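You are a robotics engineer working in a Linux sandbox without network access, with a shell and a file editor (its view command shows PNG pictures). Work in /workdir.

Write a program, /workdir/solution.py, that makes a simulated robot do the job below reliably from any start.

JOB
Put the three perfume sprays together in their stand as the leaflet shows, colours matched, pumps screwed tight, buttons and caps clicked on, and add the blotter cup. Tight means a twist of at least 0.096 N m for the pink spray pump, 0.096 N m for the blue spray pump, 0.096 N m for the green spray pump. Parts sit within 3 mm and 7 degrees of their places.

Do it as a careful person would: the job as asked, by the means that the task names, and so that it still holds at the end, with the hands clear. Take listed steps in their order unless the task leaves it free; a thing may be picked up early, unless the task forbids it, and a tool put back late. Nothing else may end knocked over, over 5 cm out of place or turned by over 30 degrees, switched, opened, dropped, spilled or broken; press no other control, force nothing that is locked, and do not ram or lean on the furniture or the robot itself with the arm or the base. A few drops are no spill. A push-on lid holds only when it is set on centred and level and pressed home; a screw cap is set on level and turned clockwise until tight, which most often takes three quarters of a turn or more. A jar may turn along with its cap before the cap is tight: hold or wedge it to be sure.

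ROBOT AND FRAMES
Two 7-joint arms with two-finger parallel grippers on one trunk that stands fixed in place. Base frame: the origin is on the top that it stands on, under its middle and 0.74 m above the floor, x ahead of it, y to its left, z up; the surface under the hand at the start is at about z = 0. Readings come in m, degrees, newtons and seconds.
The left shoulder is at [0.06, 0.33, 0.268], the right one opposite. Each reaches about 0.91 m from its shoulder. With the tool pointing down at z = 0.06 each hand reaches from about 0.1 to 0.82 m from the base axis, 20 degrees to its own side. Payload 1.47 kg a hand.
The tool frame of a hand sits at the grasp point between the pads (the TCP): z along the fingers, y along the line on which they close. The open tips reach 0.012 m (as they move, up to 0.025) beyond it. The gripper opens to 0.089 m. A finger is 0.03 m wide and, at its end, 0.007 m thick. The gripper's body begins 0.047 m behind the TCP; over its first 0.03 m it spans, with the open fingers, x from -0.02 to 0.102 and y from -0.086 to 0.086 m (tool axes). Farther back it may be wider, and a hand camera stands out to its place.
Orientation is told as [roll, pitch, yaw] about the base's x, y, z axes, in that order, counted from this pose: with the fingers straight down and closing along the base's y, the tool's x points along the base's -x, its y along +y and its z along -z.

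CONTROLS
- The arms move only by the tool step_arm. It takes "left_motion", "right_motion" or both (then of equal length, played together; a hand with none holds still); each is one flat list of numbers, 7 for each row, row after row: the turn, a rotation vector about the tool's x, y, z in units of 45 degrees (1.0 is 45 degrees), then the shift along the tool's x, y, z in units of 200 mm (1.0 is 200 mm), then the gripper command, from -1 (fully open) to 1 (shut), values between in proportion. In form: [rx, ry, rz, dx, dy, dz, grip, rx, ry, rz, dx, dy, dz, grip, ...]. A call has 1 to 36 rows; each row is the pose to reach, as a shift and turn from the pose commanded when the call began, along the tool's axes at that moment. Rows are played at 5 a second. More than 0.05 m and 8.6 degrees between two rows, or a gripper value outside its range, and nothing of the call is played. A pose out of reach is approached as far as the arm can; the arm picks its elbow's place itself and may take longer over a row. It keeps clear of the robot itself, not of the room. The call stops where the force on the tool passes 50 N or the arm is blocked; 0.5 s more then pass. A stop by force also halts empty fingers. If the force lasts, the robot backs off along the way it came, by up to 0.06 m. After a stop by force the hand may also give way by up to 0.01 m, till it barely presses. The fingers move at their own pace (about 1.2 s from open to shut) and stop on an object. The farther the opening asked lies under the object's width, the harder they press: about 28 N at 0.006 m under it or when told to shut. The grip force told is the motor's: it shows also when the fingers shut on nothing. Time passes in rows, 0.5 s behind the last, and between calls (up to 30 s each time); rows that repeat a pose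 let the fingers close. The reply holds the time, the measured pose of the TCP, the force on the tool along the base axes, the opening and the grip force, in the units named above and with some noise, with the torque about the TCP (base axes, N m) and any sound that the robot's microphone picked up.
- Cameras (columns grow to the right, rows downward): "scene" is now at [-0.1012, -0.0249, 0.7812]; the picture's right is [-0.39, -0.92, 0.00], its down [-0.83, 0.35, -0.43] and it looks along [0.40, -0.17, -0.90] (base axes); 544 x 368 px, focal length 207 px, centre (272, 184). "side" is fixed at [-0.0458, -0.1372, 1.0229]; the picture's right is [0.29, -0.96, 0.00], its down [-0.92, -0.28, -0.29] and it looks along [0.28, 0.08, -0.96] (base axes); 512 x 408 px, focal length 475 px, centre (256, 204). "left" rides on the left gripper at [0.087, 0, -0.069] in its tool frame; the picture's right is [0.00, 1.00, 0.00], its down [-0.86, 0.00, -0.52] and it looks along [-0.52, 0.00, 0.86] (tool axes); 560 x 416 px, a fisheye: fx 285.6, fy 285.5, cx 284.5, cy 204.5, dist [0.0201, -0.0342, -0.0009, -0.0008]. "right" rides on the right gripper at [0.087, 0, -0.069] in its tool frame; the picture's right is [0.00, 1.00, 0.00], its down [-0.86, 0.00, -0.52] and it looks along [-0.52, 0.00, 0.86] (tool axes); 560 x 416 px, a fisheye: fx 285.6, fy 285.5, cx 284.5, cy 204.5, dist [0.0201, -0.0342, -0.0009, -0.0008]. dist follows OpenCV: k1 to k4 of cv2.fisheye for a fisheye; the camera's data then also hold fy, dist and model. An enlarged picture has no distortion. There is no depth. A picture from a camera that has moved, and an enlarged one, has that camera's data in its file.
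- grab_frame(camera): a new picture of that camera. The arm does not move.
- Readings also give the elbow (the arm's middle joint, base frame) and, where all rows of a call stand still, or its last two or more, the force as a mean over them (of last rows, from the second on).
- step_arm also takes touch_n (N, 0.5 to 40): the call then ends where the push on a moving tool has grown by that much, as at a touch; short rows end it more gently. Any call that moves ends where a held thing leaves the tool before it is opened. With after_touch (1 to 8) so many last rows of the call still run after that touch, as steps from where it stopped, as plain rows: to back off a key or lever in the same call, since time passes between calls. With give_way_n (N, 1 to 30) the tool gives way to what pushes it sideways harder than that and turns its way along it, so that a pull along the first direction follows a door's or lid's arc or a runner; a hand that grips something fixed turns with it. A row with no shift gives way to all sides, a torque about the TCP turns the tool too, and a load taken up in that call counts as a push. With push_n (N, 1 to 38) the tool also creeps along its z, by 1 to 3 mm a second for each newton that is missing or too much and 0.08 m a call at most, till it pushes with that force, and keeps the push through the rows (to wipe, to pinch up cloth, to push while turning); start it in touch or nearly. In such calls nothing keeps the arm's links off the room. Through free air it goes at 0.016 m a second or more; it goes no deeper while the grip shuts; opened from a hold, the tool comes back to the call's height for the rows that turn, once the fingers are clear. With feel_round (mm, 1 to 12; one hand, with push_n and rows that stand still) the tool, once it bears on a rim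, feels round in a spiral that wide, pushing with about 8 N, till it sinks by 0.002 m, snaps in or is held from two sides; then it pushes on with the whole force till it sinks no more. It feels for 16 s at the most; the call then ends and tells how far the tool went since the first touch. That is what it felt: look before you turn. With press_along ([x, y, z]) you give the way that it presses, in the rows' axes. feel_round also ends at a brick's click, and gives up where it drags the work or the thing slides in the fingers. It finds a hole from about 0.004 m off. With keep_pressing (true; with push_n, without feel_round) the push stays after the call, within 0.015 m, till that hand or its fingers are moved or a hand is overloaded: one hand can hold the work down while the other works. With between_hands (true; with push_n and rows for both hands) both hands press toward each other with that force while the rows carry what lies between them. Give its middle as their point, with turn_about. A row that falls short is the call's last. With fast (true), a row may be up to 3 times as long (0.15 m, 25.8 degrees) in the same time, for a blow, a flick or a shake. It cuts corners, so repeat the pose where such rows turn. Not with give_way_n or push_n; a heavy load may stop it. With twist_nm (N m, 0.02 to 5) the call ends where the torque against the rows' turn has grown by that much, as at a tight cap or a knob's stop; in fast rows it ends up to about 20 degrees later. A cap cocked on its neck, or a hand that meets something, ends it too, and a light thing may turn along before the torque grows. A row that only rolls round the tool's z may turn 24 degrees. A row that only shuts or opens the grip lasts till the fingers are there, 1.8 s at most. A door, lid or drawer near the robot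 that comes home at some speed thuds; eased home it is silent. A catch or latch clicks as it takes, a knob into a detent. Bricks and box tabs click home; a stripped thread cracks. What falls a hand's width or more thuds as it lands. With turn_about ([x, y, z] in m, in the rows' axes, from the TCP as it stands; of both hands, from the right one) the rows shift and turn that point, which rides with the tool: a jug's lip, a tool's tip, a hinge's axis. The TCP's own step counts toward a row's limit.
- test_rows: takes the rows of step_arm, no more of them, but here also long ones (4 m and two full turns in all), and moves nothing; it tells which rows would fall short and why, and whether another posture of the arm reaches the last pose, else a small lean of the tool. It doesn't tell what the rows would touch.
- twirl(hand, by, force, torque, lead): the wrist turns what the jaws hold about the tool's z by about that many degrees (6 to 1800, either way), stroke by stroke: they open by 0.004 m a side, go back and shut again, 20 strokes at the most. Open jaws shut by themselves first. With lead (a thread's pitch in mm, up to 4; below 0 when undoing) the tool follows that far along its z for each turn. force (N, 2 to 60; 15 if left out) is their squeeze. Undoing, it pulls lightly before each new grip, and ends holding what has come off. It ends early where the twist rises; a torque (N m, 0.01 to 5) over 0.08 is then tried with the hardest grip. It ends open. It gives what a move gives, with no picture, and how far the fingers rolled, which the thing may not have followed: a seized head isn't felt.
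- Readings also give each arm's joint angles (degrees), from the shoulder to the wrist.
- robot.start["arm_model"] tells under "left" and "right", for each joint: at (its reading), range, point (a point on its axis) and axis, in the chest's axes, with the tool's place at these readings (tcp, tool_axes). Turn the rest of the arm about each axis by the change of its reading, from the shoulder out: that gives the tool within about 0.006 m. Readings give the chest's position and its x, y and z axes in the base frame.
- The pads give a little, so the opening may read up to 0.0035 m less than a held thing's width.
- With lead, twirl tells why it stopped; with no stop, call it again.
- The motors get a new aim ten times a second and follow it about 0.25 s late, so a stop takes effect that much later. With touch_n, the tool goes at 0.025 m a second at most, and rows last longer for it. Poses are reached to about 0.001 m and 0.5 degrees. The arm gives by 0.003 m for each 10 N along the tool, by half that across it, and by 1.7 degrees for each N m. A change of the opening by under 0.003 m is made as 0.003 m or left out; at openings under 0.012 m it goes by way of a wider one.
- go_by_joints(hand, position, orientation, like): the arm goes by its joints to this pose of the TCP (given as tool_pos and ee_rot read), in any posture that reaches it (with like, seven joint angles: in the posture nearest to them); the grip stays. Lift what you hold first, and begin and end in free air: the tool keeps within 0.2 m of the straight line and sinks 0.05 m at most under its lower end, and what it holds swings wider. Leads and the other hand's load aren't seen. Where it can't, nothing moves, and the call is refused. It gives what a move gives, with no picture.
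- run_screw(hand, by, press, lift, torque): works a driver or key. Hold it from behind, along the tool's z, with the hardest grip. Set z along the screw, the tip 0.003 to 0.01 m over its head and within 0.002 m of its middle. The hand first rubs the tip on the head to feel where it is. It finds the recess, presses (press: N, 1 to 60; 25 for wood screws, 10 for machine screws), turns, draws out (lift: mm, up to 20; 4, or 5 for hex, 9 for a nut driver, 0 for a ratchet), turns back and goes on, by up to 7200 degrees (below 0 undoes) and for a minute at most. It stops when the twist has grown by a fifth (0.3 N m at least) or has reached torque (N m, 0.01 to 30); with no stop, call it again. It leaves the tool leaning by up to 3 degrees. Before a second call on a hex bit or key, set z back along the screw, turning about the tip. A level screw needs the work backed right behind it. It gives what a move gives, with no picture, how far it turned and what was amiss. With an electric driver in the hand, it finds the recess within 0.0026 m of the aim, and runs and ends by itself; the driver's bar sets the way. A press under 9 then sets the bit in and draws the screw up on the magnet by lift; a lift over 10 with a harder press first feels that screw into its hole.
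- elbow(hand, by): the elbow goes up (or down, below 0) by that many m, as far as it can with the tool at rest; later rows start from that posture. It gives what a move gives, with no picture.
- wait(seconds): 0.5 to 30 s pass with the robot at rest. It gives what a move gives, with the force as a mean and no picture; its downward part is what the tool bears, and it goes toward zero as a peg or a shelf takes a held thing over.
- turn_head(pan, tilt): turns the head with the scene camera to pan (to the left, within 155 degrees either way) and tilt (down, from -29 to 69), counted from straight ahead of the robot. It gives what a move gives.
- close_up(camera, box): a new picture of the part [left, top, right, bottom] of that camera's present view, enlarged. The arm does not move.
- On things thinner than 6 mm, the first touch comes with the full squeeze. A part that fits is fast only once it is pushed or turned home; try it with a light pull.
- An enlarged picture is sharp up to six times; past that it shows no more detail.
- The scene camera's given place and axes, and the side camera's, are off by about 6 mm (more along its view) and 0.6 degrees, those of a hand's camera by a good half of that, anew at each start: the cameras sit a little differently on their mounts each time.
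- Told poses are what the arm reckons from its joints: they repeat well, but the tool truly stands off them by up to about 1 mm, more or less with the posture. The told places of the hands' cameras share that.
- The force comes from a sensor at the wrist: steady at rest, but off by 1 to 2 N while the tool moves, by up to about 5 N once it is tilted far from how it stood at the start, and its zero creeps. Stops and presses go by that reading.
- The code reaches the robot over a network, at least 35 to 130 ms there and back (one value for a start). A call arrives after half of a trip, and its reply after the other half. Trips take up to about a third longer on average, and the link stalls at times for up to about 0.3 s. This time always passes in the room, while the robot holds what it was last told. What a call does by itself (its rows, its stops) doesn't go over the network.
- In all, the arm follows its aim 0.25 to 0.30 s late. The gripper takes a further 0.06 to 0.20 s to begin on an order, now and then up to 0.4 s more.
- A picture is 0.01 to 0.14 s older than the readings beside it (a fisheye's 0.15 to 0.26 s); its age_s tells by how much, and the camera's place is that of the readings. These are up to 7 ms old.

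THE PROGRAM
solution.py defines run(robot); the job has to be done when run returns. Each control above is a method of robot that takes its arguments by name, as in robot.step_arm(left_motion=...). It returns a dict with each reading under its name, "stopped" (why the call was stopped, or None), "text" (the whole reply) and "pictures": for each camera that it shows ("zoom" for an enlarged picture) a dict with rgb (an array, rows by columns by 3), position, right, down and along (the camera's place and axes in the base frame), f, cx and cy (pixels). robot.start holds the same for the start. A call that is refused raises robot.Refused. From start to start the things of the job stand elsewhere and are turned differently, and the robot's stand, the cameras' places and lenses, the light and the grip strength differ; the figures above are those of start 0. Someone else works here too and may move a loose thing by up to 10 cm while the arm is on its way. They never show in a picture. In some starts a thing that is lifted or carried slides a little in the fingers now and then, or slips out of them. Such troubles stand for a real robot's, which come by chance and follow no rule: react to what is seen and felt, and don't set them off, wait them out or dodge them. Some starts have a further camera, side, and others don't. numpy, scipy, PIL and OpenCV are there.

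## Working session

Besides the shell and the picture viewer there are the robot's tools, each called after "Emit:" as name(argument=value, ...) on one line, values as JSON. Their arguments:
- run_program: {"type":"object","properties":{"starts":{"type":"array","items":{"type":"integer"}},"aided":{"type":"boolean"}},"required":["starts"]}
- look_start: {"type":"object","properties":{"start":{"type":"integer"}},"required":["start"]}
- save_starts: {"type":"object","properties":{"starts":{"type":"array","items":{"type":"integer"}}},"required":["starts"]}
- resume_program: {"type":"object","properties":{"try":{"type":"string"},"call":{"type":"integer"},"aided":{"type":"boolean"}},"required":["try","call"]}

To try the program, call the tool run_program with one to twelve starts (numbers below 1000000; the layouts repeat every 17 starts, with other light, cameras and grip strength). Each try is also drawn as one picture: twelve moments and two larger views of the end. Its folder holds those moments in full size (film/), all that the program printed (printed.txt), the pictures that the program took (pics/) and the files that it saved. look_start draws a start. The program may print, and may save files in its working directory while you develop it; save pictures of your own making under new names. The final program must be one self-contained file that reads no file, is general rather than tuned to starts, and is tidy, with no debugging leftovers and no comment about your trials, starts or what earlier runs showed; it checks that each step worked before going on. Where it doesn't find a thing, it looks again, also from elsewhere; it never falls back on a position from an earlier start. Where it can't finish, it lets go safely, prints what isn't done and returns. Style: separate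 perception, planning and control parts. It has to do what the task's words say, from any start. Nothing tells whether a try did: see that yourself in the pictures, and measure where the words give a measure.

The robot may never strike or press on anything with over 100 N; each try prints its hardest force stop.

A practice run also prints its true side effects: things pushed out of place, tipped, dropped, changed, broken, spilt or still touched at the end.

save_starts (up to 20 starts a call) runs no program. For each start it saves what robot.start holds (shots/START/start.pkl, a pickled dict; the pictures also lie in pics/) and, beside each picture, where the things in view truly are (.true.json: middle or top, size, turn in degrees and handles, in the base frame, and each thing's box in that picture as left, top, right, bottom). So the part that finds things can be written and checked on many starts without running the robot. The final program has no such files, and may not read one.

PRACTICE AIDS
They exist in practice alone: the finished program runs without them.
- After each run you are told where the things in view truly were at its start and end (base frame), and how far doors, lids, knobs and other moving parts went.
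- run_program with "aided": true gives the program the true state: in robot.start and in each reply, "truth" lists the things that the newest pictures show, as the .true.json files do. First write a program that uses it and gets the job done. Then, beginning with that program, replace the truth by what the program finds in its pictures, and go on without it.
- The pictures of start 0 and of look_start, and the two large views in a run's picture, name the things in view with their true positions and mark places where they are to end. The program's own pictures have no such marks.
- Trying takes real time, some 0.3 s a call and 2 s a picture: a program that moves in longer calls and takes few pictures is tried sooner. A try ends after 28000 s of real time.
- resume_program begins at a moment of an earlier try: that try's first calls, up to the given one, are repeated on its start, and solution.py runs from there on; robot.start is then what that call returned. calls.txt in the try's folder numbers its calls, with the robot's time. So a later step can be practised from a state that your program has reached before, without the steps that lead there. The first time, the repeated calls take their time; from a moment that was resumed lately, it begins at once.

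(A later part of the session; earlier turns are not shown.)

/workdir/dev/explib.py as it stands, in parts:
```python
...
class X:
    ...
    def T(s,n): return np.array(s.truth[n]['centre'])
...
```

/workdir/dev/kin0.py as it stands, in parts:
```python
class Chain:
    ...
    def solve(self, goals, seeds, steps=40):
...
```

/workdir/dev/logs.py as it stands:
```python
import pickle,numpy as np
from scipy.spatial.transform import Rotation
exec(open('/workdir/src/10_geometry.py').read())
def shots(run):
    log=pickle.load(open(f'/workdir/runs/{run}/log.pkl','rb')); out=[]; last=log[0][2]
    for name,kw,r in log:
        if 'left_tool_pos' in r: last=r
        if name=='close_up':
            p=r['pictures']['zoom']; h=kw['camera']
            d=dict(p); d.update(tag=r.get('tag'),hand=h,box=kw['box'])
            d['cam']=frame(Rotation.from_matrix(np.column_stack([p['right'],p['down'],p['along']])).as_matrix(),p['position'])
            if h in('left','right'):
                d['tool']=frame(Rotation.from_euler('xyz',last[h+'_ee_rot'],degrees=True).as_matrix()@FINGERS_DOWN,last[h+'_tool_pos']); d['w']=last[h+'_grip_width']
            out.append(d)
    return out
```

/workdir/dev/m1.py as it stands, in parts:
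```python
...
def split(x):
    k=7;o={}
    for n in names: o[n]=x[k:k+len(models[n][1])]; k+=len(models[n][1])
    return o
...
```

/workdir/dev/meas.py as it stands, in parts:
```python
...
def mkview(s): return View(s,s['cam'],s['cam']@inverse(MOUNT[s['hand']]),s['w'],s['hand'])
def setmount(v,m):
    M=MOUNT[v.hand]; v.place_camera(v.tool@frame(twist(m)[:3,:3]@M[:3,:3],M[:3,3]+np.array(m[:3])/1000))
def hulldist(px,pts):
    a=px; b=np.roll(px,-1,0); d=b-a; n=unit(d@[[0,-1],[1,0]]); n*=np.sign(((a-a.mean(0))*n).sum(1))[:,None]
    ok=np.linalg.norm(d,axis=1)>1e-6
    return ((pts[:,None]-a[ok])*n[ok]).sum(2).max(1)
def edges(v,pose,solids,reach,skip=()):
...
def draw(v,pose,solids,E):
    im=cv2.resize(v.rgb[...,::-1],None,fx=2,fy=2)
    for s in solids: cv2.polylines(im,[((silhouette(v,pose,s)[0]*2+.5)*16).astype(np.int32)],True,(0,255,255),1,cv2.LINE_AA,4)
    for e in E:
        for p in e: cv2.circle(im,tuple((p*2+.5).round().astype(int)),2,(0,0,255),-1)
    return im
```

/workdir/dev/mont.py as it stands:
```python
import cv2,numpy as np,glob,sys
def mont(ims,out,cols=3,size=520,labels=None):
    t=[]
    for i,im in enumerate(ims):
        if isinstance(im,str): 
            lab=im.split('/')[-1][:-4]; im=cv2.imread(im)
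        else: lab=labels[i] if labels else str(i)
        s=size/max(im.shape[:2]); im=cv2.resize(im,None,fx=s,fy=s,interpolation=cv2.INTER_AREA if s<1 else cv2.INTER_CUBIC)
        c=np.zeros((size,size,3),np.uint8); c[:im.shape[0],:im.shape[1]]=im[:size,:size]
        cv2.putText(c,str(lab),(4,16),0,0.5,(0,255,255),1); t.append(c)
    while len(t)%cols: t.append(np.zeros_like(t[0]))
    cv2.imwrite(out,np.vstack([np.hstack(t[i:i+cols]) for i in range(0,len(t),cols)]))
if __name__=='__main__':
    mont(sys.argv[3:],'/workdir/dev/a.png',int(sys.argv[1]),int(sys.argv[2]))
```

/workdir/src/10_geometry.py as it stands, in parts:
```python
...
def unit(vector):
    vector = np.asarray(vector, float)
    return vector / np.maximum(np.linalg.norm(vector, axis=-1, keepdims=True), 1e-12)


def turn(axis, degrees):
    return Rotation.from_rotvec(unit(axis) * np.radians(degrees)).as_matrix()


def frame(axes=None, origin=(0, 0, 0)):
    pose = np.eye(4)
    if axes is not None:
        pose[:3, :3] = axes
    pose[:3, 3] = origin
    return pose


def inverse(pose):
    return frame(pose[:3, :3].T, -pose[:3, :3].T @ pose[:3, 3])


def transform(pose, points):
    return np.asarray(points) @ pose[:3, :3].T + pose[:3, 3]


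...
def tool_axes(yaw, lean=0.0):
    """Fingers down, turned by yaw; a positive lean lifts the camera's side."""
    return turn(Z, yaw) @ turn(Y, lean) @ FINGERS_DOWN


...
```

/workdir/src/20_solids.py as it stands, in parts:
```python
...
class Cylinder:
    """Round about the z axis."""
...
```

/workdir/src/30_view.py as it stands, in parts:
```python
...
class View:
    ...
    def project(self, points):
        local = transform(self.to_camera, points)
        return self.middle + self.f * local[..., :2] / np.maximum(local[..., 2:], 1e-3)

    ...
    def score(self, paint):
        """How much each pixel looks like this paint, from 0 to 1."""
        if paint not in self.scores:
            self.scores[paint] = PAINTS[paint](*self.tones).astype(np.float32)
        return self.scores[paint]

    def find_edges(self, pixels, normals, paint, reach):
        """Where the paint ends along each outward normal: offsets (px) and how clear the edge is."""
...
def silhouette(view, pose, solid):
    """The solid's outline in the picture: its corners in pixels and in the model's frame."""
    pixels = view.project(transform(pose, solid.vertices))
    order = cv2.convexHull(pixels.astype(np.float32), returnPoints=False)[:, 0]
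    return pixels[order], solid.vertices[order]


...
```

View /workdir/dev/b.png

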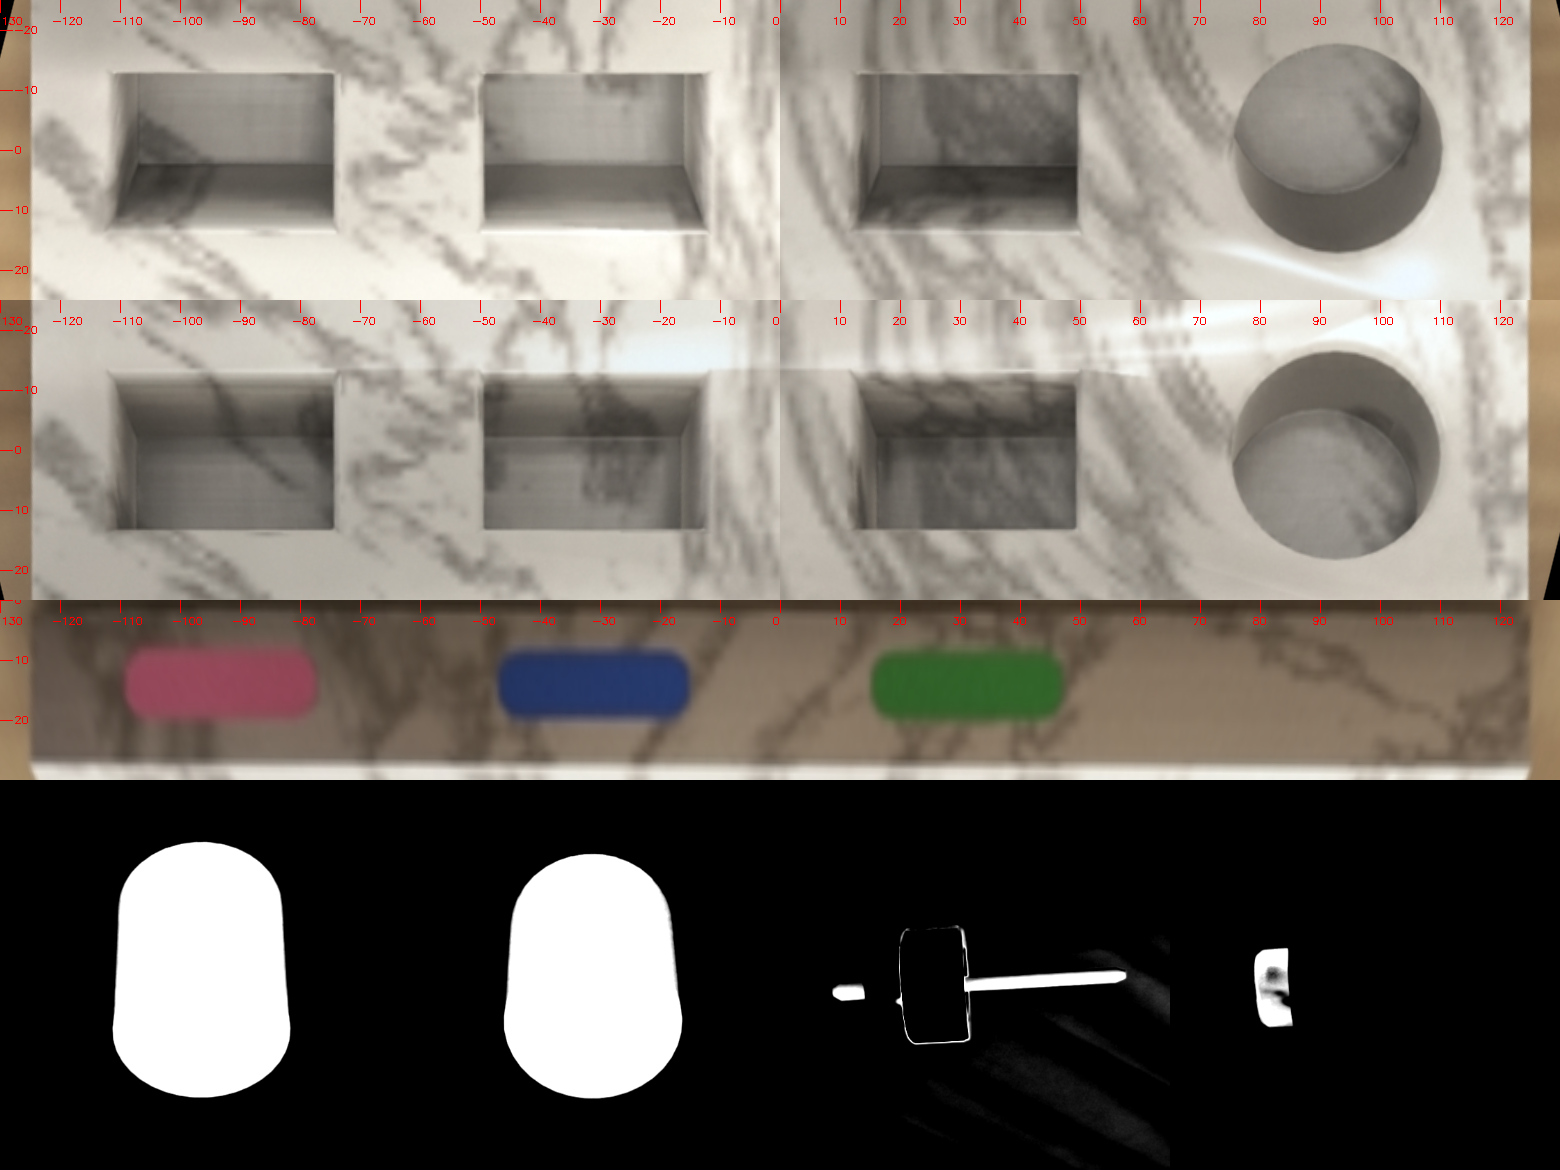

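```bash
cd /workdir/dev; cat > m2.py <<'E'
from meas import *
S=shots('005_start0'); V={'left':[],'right':[]}
for s in S:
    if s['tag']=='fingers': V[s['hand']].append(mkview(s))
def tip(w): return 0.012-0.042039+np.sqrt(.055**2-(w/2-.009)**2)
# a plate half width, e tip, t plate thickness, b rib half width, r rib start, c rib outer, pe pad end, pa pad half width, pl pad length, y0 pad face
names='a e t b r c pe pa pl y0'.split(); g0=np.array([16,-.5,7,8,-10,13,-1,15,-39,0.])
def segs(g):
    a,e,t,b,r,c,pe,pa,pl,y0=g
    return [((a,3,e),(a,6,e),(0,0,1)),((a,t,-4),(a,t,-15),(0,1,0)),((b,9.5,r),(b,c-1,r),(0,0,1)),((b,c,r-4),(b,c,r-18),(0,1,0)),
            ((11,y0,pe),(-11,y0,pe),(0,-1,0)),((-pa,y0,-5),(-pa,y0,-33),(0,-1,0))]
def pts(v,g):
    P=[];Q=[];O=[];I=[]
    for side in(-1,1):
        for k,(a,b,o) in enumerate(segs(g)):
            a,b,o=map(np.array,(a,b,o)); n=int(np.clip(np.linalg.norm(b-a)/1.5,5,10))
            for s in np.linspace(0,1,n):
                p=a+s*(b-a); f=lambda p:np.array([p[0],side*(p[1]+v.opening*500),p[2]+tip(v.opening)*1000])/1000
                P.append(f(p));Q.append(f(p+unit(b-a)));O.append(f(p+o));I.append(k)
    P,Q,O=[v.project(transform(v.tool,np.array(x))) for x in(P,Q,O)]
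    n=unit((Q-P)@[[0,-1],[1,0]]); n*=np.sign(((O-P)*n).sum(1))[:,None]
    return P,n,np.array(I)
def run(x,free,unpack):
    for reach in(14,8,5,3,3):
        g=unpack(x); E=[]
        for v in V['left']+V['right']:
            P,n,I=pts(v,g); off,cl=v.find_edges(P,n,'black',reach); E.append((P+off[:,None]*n,cl>0.3))
        def res(x):
            g=unpack(x); r=[]
            for v,(e,ok) in zip(V['left']+V['right'],E):
                P,n,I=pts(v,g); r.append((((e-P)*n).sum(1)*ok)*110/v.f)
            return np.concatenate(r)
        for it in range(3):
            r=res(x); J=np.array([(res(x+.01*np.eye(len(x))[i])-r)/.01 for i in free]).T; w=1/(1+(r/(.04*reach))**2)
            H=J.T@(J*w[:,None]); x[free]-=np.linalg.solve(H+1e-4*np.eye(len(free)),J.T@(w*r))
    I=np.concatenate([pts(v,g)[2] for v in V['left']+V['right']])
    print('rms',np.sqrt(np.mean(r**2)),[round(np.sqrt(np.mean(r[I==k]**2)),3) for k in range(6)]); print('sd',np.sqrt(np.diag(np.linalg.inv(H+1e-4*np.eye(len(free)))))*0.05)
    return x,E
def unpack(x):
    for h,m in(('left',x[:6]),('right',x[6:12])):
        for v in V[h]: setmount(v,m)
    return x[12:]
x=np.concatenate([[-1.5,-.72,.1,-.12,-.19,.32],np.zeros(6),g0])
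x,E=run(x,np.array([1,3,5,6,7,8,9,10,11,13,14,16,17,18,19,21]),unpack); print(x[:6],x[6:12],dict(zip(names,x[12:].round(2).tolist())))
ims=[]
for v,(e,ok) in zip(V['left'],E):
    im=cv2.resize(v.rgb[...,::-1],None,fx=2,fy=2)
    for p in pts(v,x[12:])[0]: cv2.circle(im,tuple((p*2+.5).round().astype(int)),2,(0,255,255),-1)
    for p in e[ok]: cv2.circle(im,tuple((p*2+.5).round().astype(int)),1,(0,0,255),-1)
    ims.append(im)
mont(ims,'/workdir/dev/a.png',3,640)
x2,E=run(x.copy(),np.arange(12),unpack); print(x2[:12])
x2,E=run(x.copy(),np.array([1,3,4,5,6,7,8,9,10,11,12,13,14,15,16,17,18,19,21]),unpack); print(x2[:6],x2[6:12],dict(zip(names,x2[12:].round(2).tolist())))
E
python3 m2.py
```

```text
rms 0.08140468668062567 [np.float64(0.085), np.float64(0.043), np.float64(0.086), np.float64(0.111), np.float64(0.075), np.float64(0.073)]
sd [0.07 0.02 0.02 0.17 0.29 0.28 0.09 0.14 0.1  0.01 0.01 0.02 0.01 0.06 0.07 0.03]
[-1.5  -1.09  0.1  -0.22 -0.19  0.34] [-5.87 -0.87 -7.81 -1.65  4.61  2.05] {'a': 16.0, 'e': -2.73, 't': 6.85, 'b': 8.0, 'r': -11.72, 'c': 13.81, 'pe': -1.73, 'pa': 14.13, 'pl': -39.0, 'y0': -0.19}
rms 0.06869093231424347 [np.float64(0.026), np.float64(0.037), np.float64(0.188), np.float64(0.044), np.float64(0.02), np.float64(0.024)]
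sd [0.07 0.07 0.08 0.02 0.05 0.02 0.06 0.07 0.08 0.02 0.05 0.02]
[-1.4  -1.07  0.19 -0.21 -0.26  0.35 -0.53 -2.69  4.09  0.24 -0.45  0.14]
rms 0.082150981918107 [np.float64(0.03), np.float64(0.03), np.float64(0.228), np.float64(0.057), np.float64(0.014), np.float64(0.029)]
sd [0.06 0.02 0.06 0.02 0.09 0.07 0.12 0.02 0.06 0.02 0.08 0.1  0.01 0.08 0.11 0.02 0.11 0.09 0.03]
[-1.5  -1.09  0.1  -0.22 -0.13  0.34] [-0.65 -2.78  3.98  0.21 -0.3   0.11] {'a': 16.0, 'e': -2.52, 't': 6.89, 'b': 7.87, 'r': -11.39, 'c': 13.9, 'pe': -1.69, 'pa': 14.05, 'pl': -39.0, 'y0': -0.2}
```

View /workdir/dev/a.png

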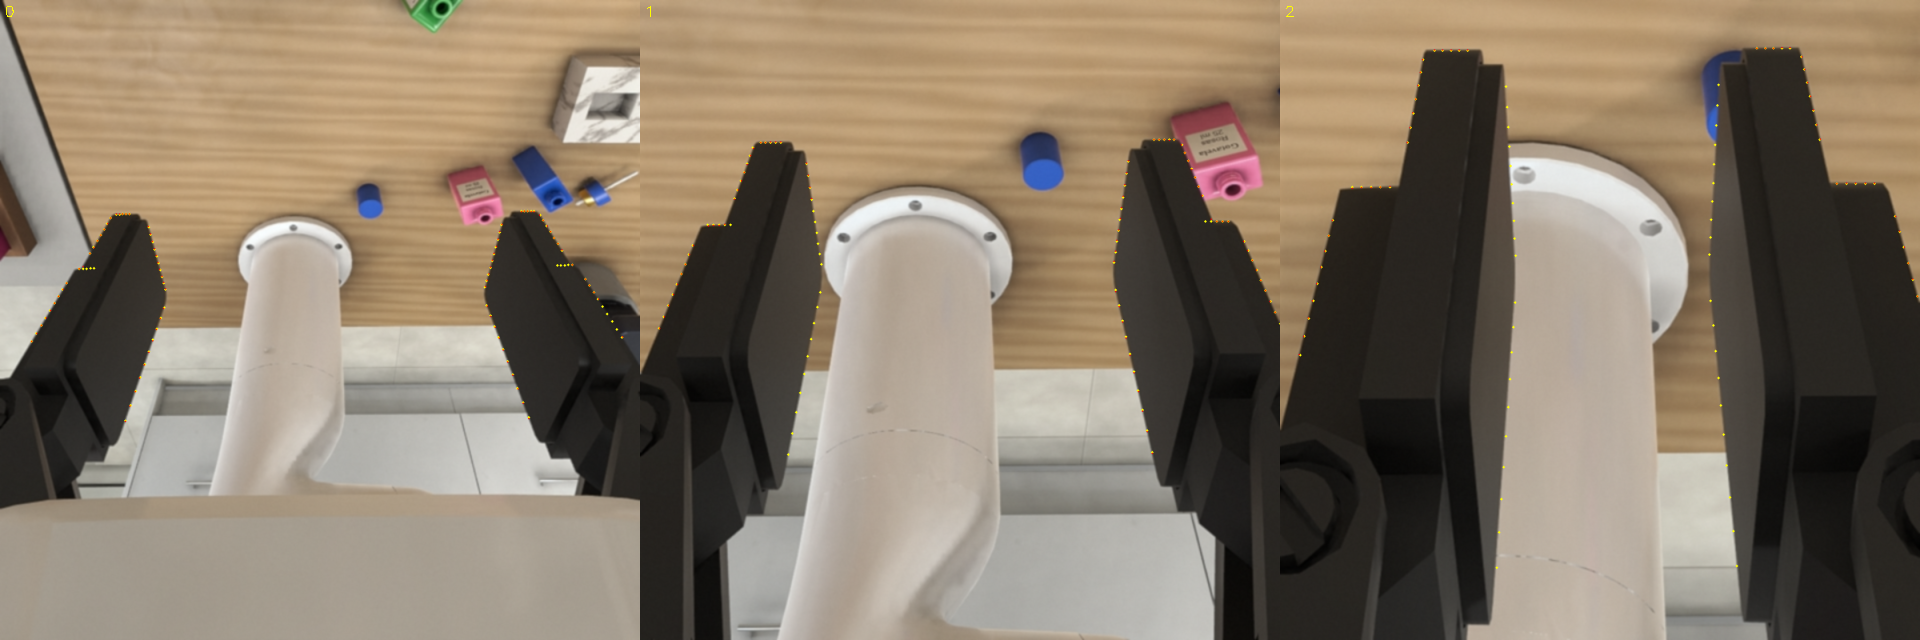

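```bash
cd /workdir/dev; cat > m3.py <<'E'
from meas import *
S=shots('005_start0'); V={}
MM={'left':[-1.5,-1.09,.1,-.22,-.17,.34],'right':[-.62,-2.76,4.0,.22,-.35,.12]}
for s in S: v=mkview(s); setmount(v,MM[v.hand]); V.setdefault(s['tag'],[]).append(v)
m=1e-3
def up(p): return frame(turn(Z,p[2]),[p[0]*m,p[1]*m,0])
def B(a,b,z0,z1,paint): return Box((-a*m,a*m),(-b*m,b*m),(z0*m,z1*m),paint)
models={'holder':(lambda p:(up(p),[B(p[3],p[4],0,8,'walnut'),B(p[3],p[5],42,p[6],'walnut'),Box((p[3]*m-.008,p[3]*m),(-p[5]*m,p[5]*m),(0.008,.042),'walnut'),Box((-p[3]*m,-p[3]*m+.008),(-p[5]*m,p[5]*m),(0.008,.042),'walnut')]),[328,-250,3,85,30,20,50]),
'cup':(lambda p:(up([p[0],p[1],121]),[Cylinder(p[2]*m,(0,p[3]*m),'gold',.0005),B(10,10,40,82,None)]),[155,-216,17,50])}
ims=[]
for n,(f,x) in models.items():
    x=np.array(x,float)
    for reach in(25,15,8,5,3):
        E=[edges(v,*f(x),reach) for v in V[n]]
        def res(x):
            T,so=f(x); return np.concatenate([hulldist(silhouette(v,T,s)[0],p)*np.linalg.norm(v.eye-T[:3,3])/v.f*1000 for v,e in zip(V[n],E) for s,p in zip(so,e) if len(p)])
        x=least_squares(res,x,loss='cauchy',f_scale=0.1*reach,max_nfev=8,jac=lambda x:np.array([(res(x+0.02*e)-res(x-0.02*e))/0.04 for e in np.eye(len(x))]).T).x
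    print(n,x,np.median(np.abs(res(x))))
    ims+=[draw(v,*f(x),e) for v,e in zip(V[n],E)]
ims+=[cv2.cvtColor((v.score('walnut')*255).astype(np.uint8),8) for v in V['holder']+V['stand'][:2]]
mont(ims,'/workdir/dev/a.png',4,420)
def hit(v,px,o,n):
    d=v.ray(np.array(px)*0.8); return v.eye+d*((np.array(o)-v.eye)@n)/(d@n)
v=V['leaflet'][0]; L=up([571,-9,-86])
for nm,px in(('front',(388,3)),('back',(139,102)),('top',(120,362))): print(nm,transform(inverse(L),hit(v,px,transform(L,[.21,0,0]),L[:3,0]))*1000)
v=V['mast'][0]
for px in((290,310),(425,315),(356,257)): print('mast foot',hit(v,px,[0,0,0],Z)*1000)
for px in((280,350),(355,337),(279,378),(372,366)): print('bracket',[ (hit(v,px,[0,0,z],Z)*1000).round() for z in(.07,.085,.1)])
for px in((358,425),(384,695)): print('pole',hit(v,px,[0,0,0],Y)*1000)
for v,yaw,L in zip(V['gripper'],(180,90),([(510,262),(484,232),(457,247),(483,285),(405,305),(407,322),(274,256),(274,313),(309,256),(322,220),(389,210),(301,365),(407,368),(409,520),(352,577),(198,470),(329,120),(377,120),(335,205)],[(234,234),(246,205),(272,180),(274,128),(283,212),(425,212),(280,250),(295,350),(302,370),(432,372),(475,232),(329,265),(381,329)])):
    T=frame(tool_axes(yaw),[.3,-.15,.3]); print([(px,(transform(inverse(T),hit(v,px,T[:3,3],Y))*1000).round().astype(int).tolist()) for px in L])
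E
python3 m3.py
```

```text
holder [ 328.33 -250.15    3.3    84.94   30.14   22.09   50.5 ] 0.21216953437136812
cup [ 155.31 -215.95   16.64   51.49] 0.17073143389563414
front [210.   -95.81   7.05]
back [210.    96.26  -3.26]
top [210.    54.01 265.  ]
mast foot [14.97 48.44  0.  ]
mast foot [-25.72 -46.72   0.  ]
mast foot [ 45.36 -16.04   0.  ]
bracket [array([53., 35., 70.]), array([69., 26., 85.]), array([ 85.,  17., 100.])]
bracket [array([ 47., -16.,  70.]), array([ 64., -22.,  85.]), array([ 81., -28., 100.])]
bracket [array([26., 49., 70.]), array([44., 39., 85.]), array([ 62.,  29., 100.])]
bracket [array([ 16., -17.,  70.]), array([ 34., -23.,  85.]), array([ 53., -29., 100.])]
pole [ -2.59   0.   102.32]
pole [-51.69   0.   279.6 ]
[((510, 262), [111, 0, -88]), ((484, 232), [93, 0, -67]), ((457, 247), [74, 0, -77]), ((483, 285), [92, 0, -104]), ((405, 305), [36, 0, -117]), ((407, 322), [37, 0, -129]), ((274, 256), [-57, 0, -82]), ((274, 313), [-57, 0, -122]), ((309, 256), [-32, 0, -82]), ((322, 220), [-23, 0, -57]), ((389, 210), [25, 0, -50]), ((301, 365), [-38, 0, -158]), ((407, 368), [37, 0, -161]), ((409, 520), [36, 0, -264]), ((352, 577), [-3, 0, -301]), ((198, 470), [-110, 0, -229]), ((329, 120), [-17, 0, 15]), ((377, 120), [18, 0, 14]), ((335, 205), [-13, 0, -46])]
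[((234, 234), [0, 86, -66]), ((246, 205), [0, 77, -46]), ((272, 180), [0, 58, -28]), ((274, 128), [0, 57, 9]), ((283, 212), [0, 51, -51]), ((425, 212), [0, -51, -52]), ((280, 250), [0, 53, -78]), ((295, 350), [0, 42, -148]), ((302, 370), [0, 37, -162]), ((432, 372), [0, -54, -164]), ((475, 232), [0, -87, -67]), ((329, 265), [0, 18, -89]), ((381, 329), [0, -19, -134])]
```

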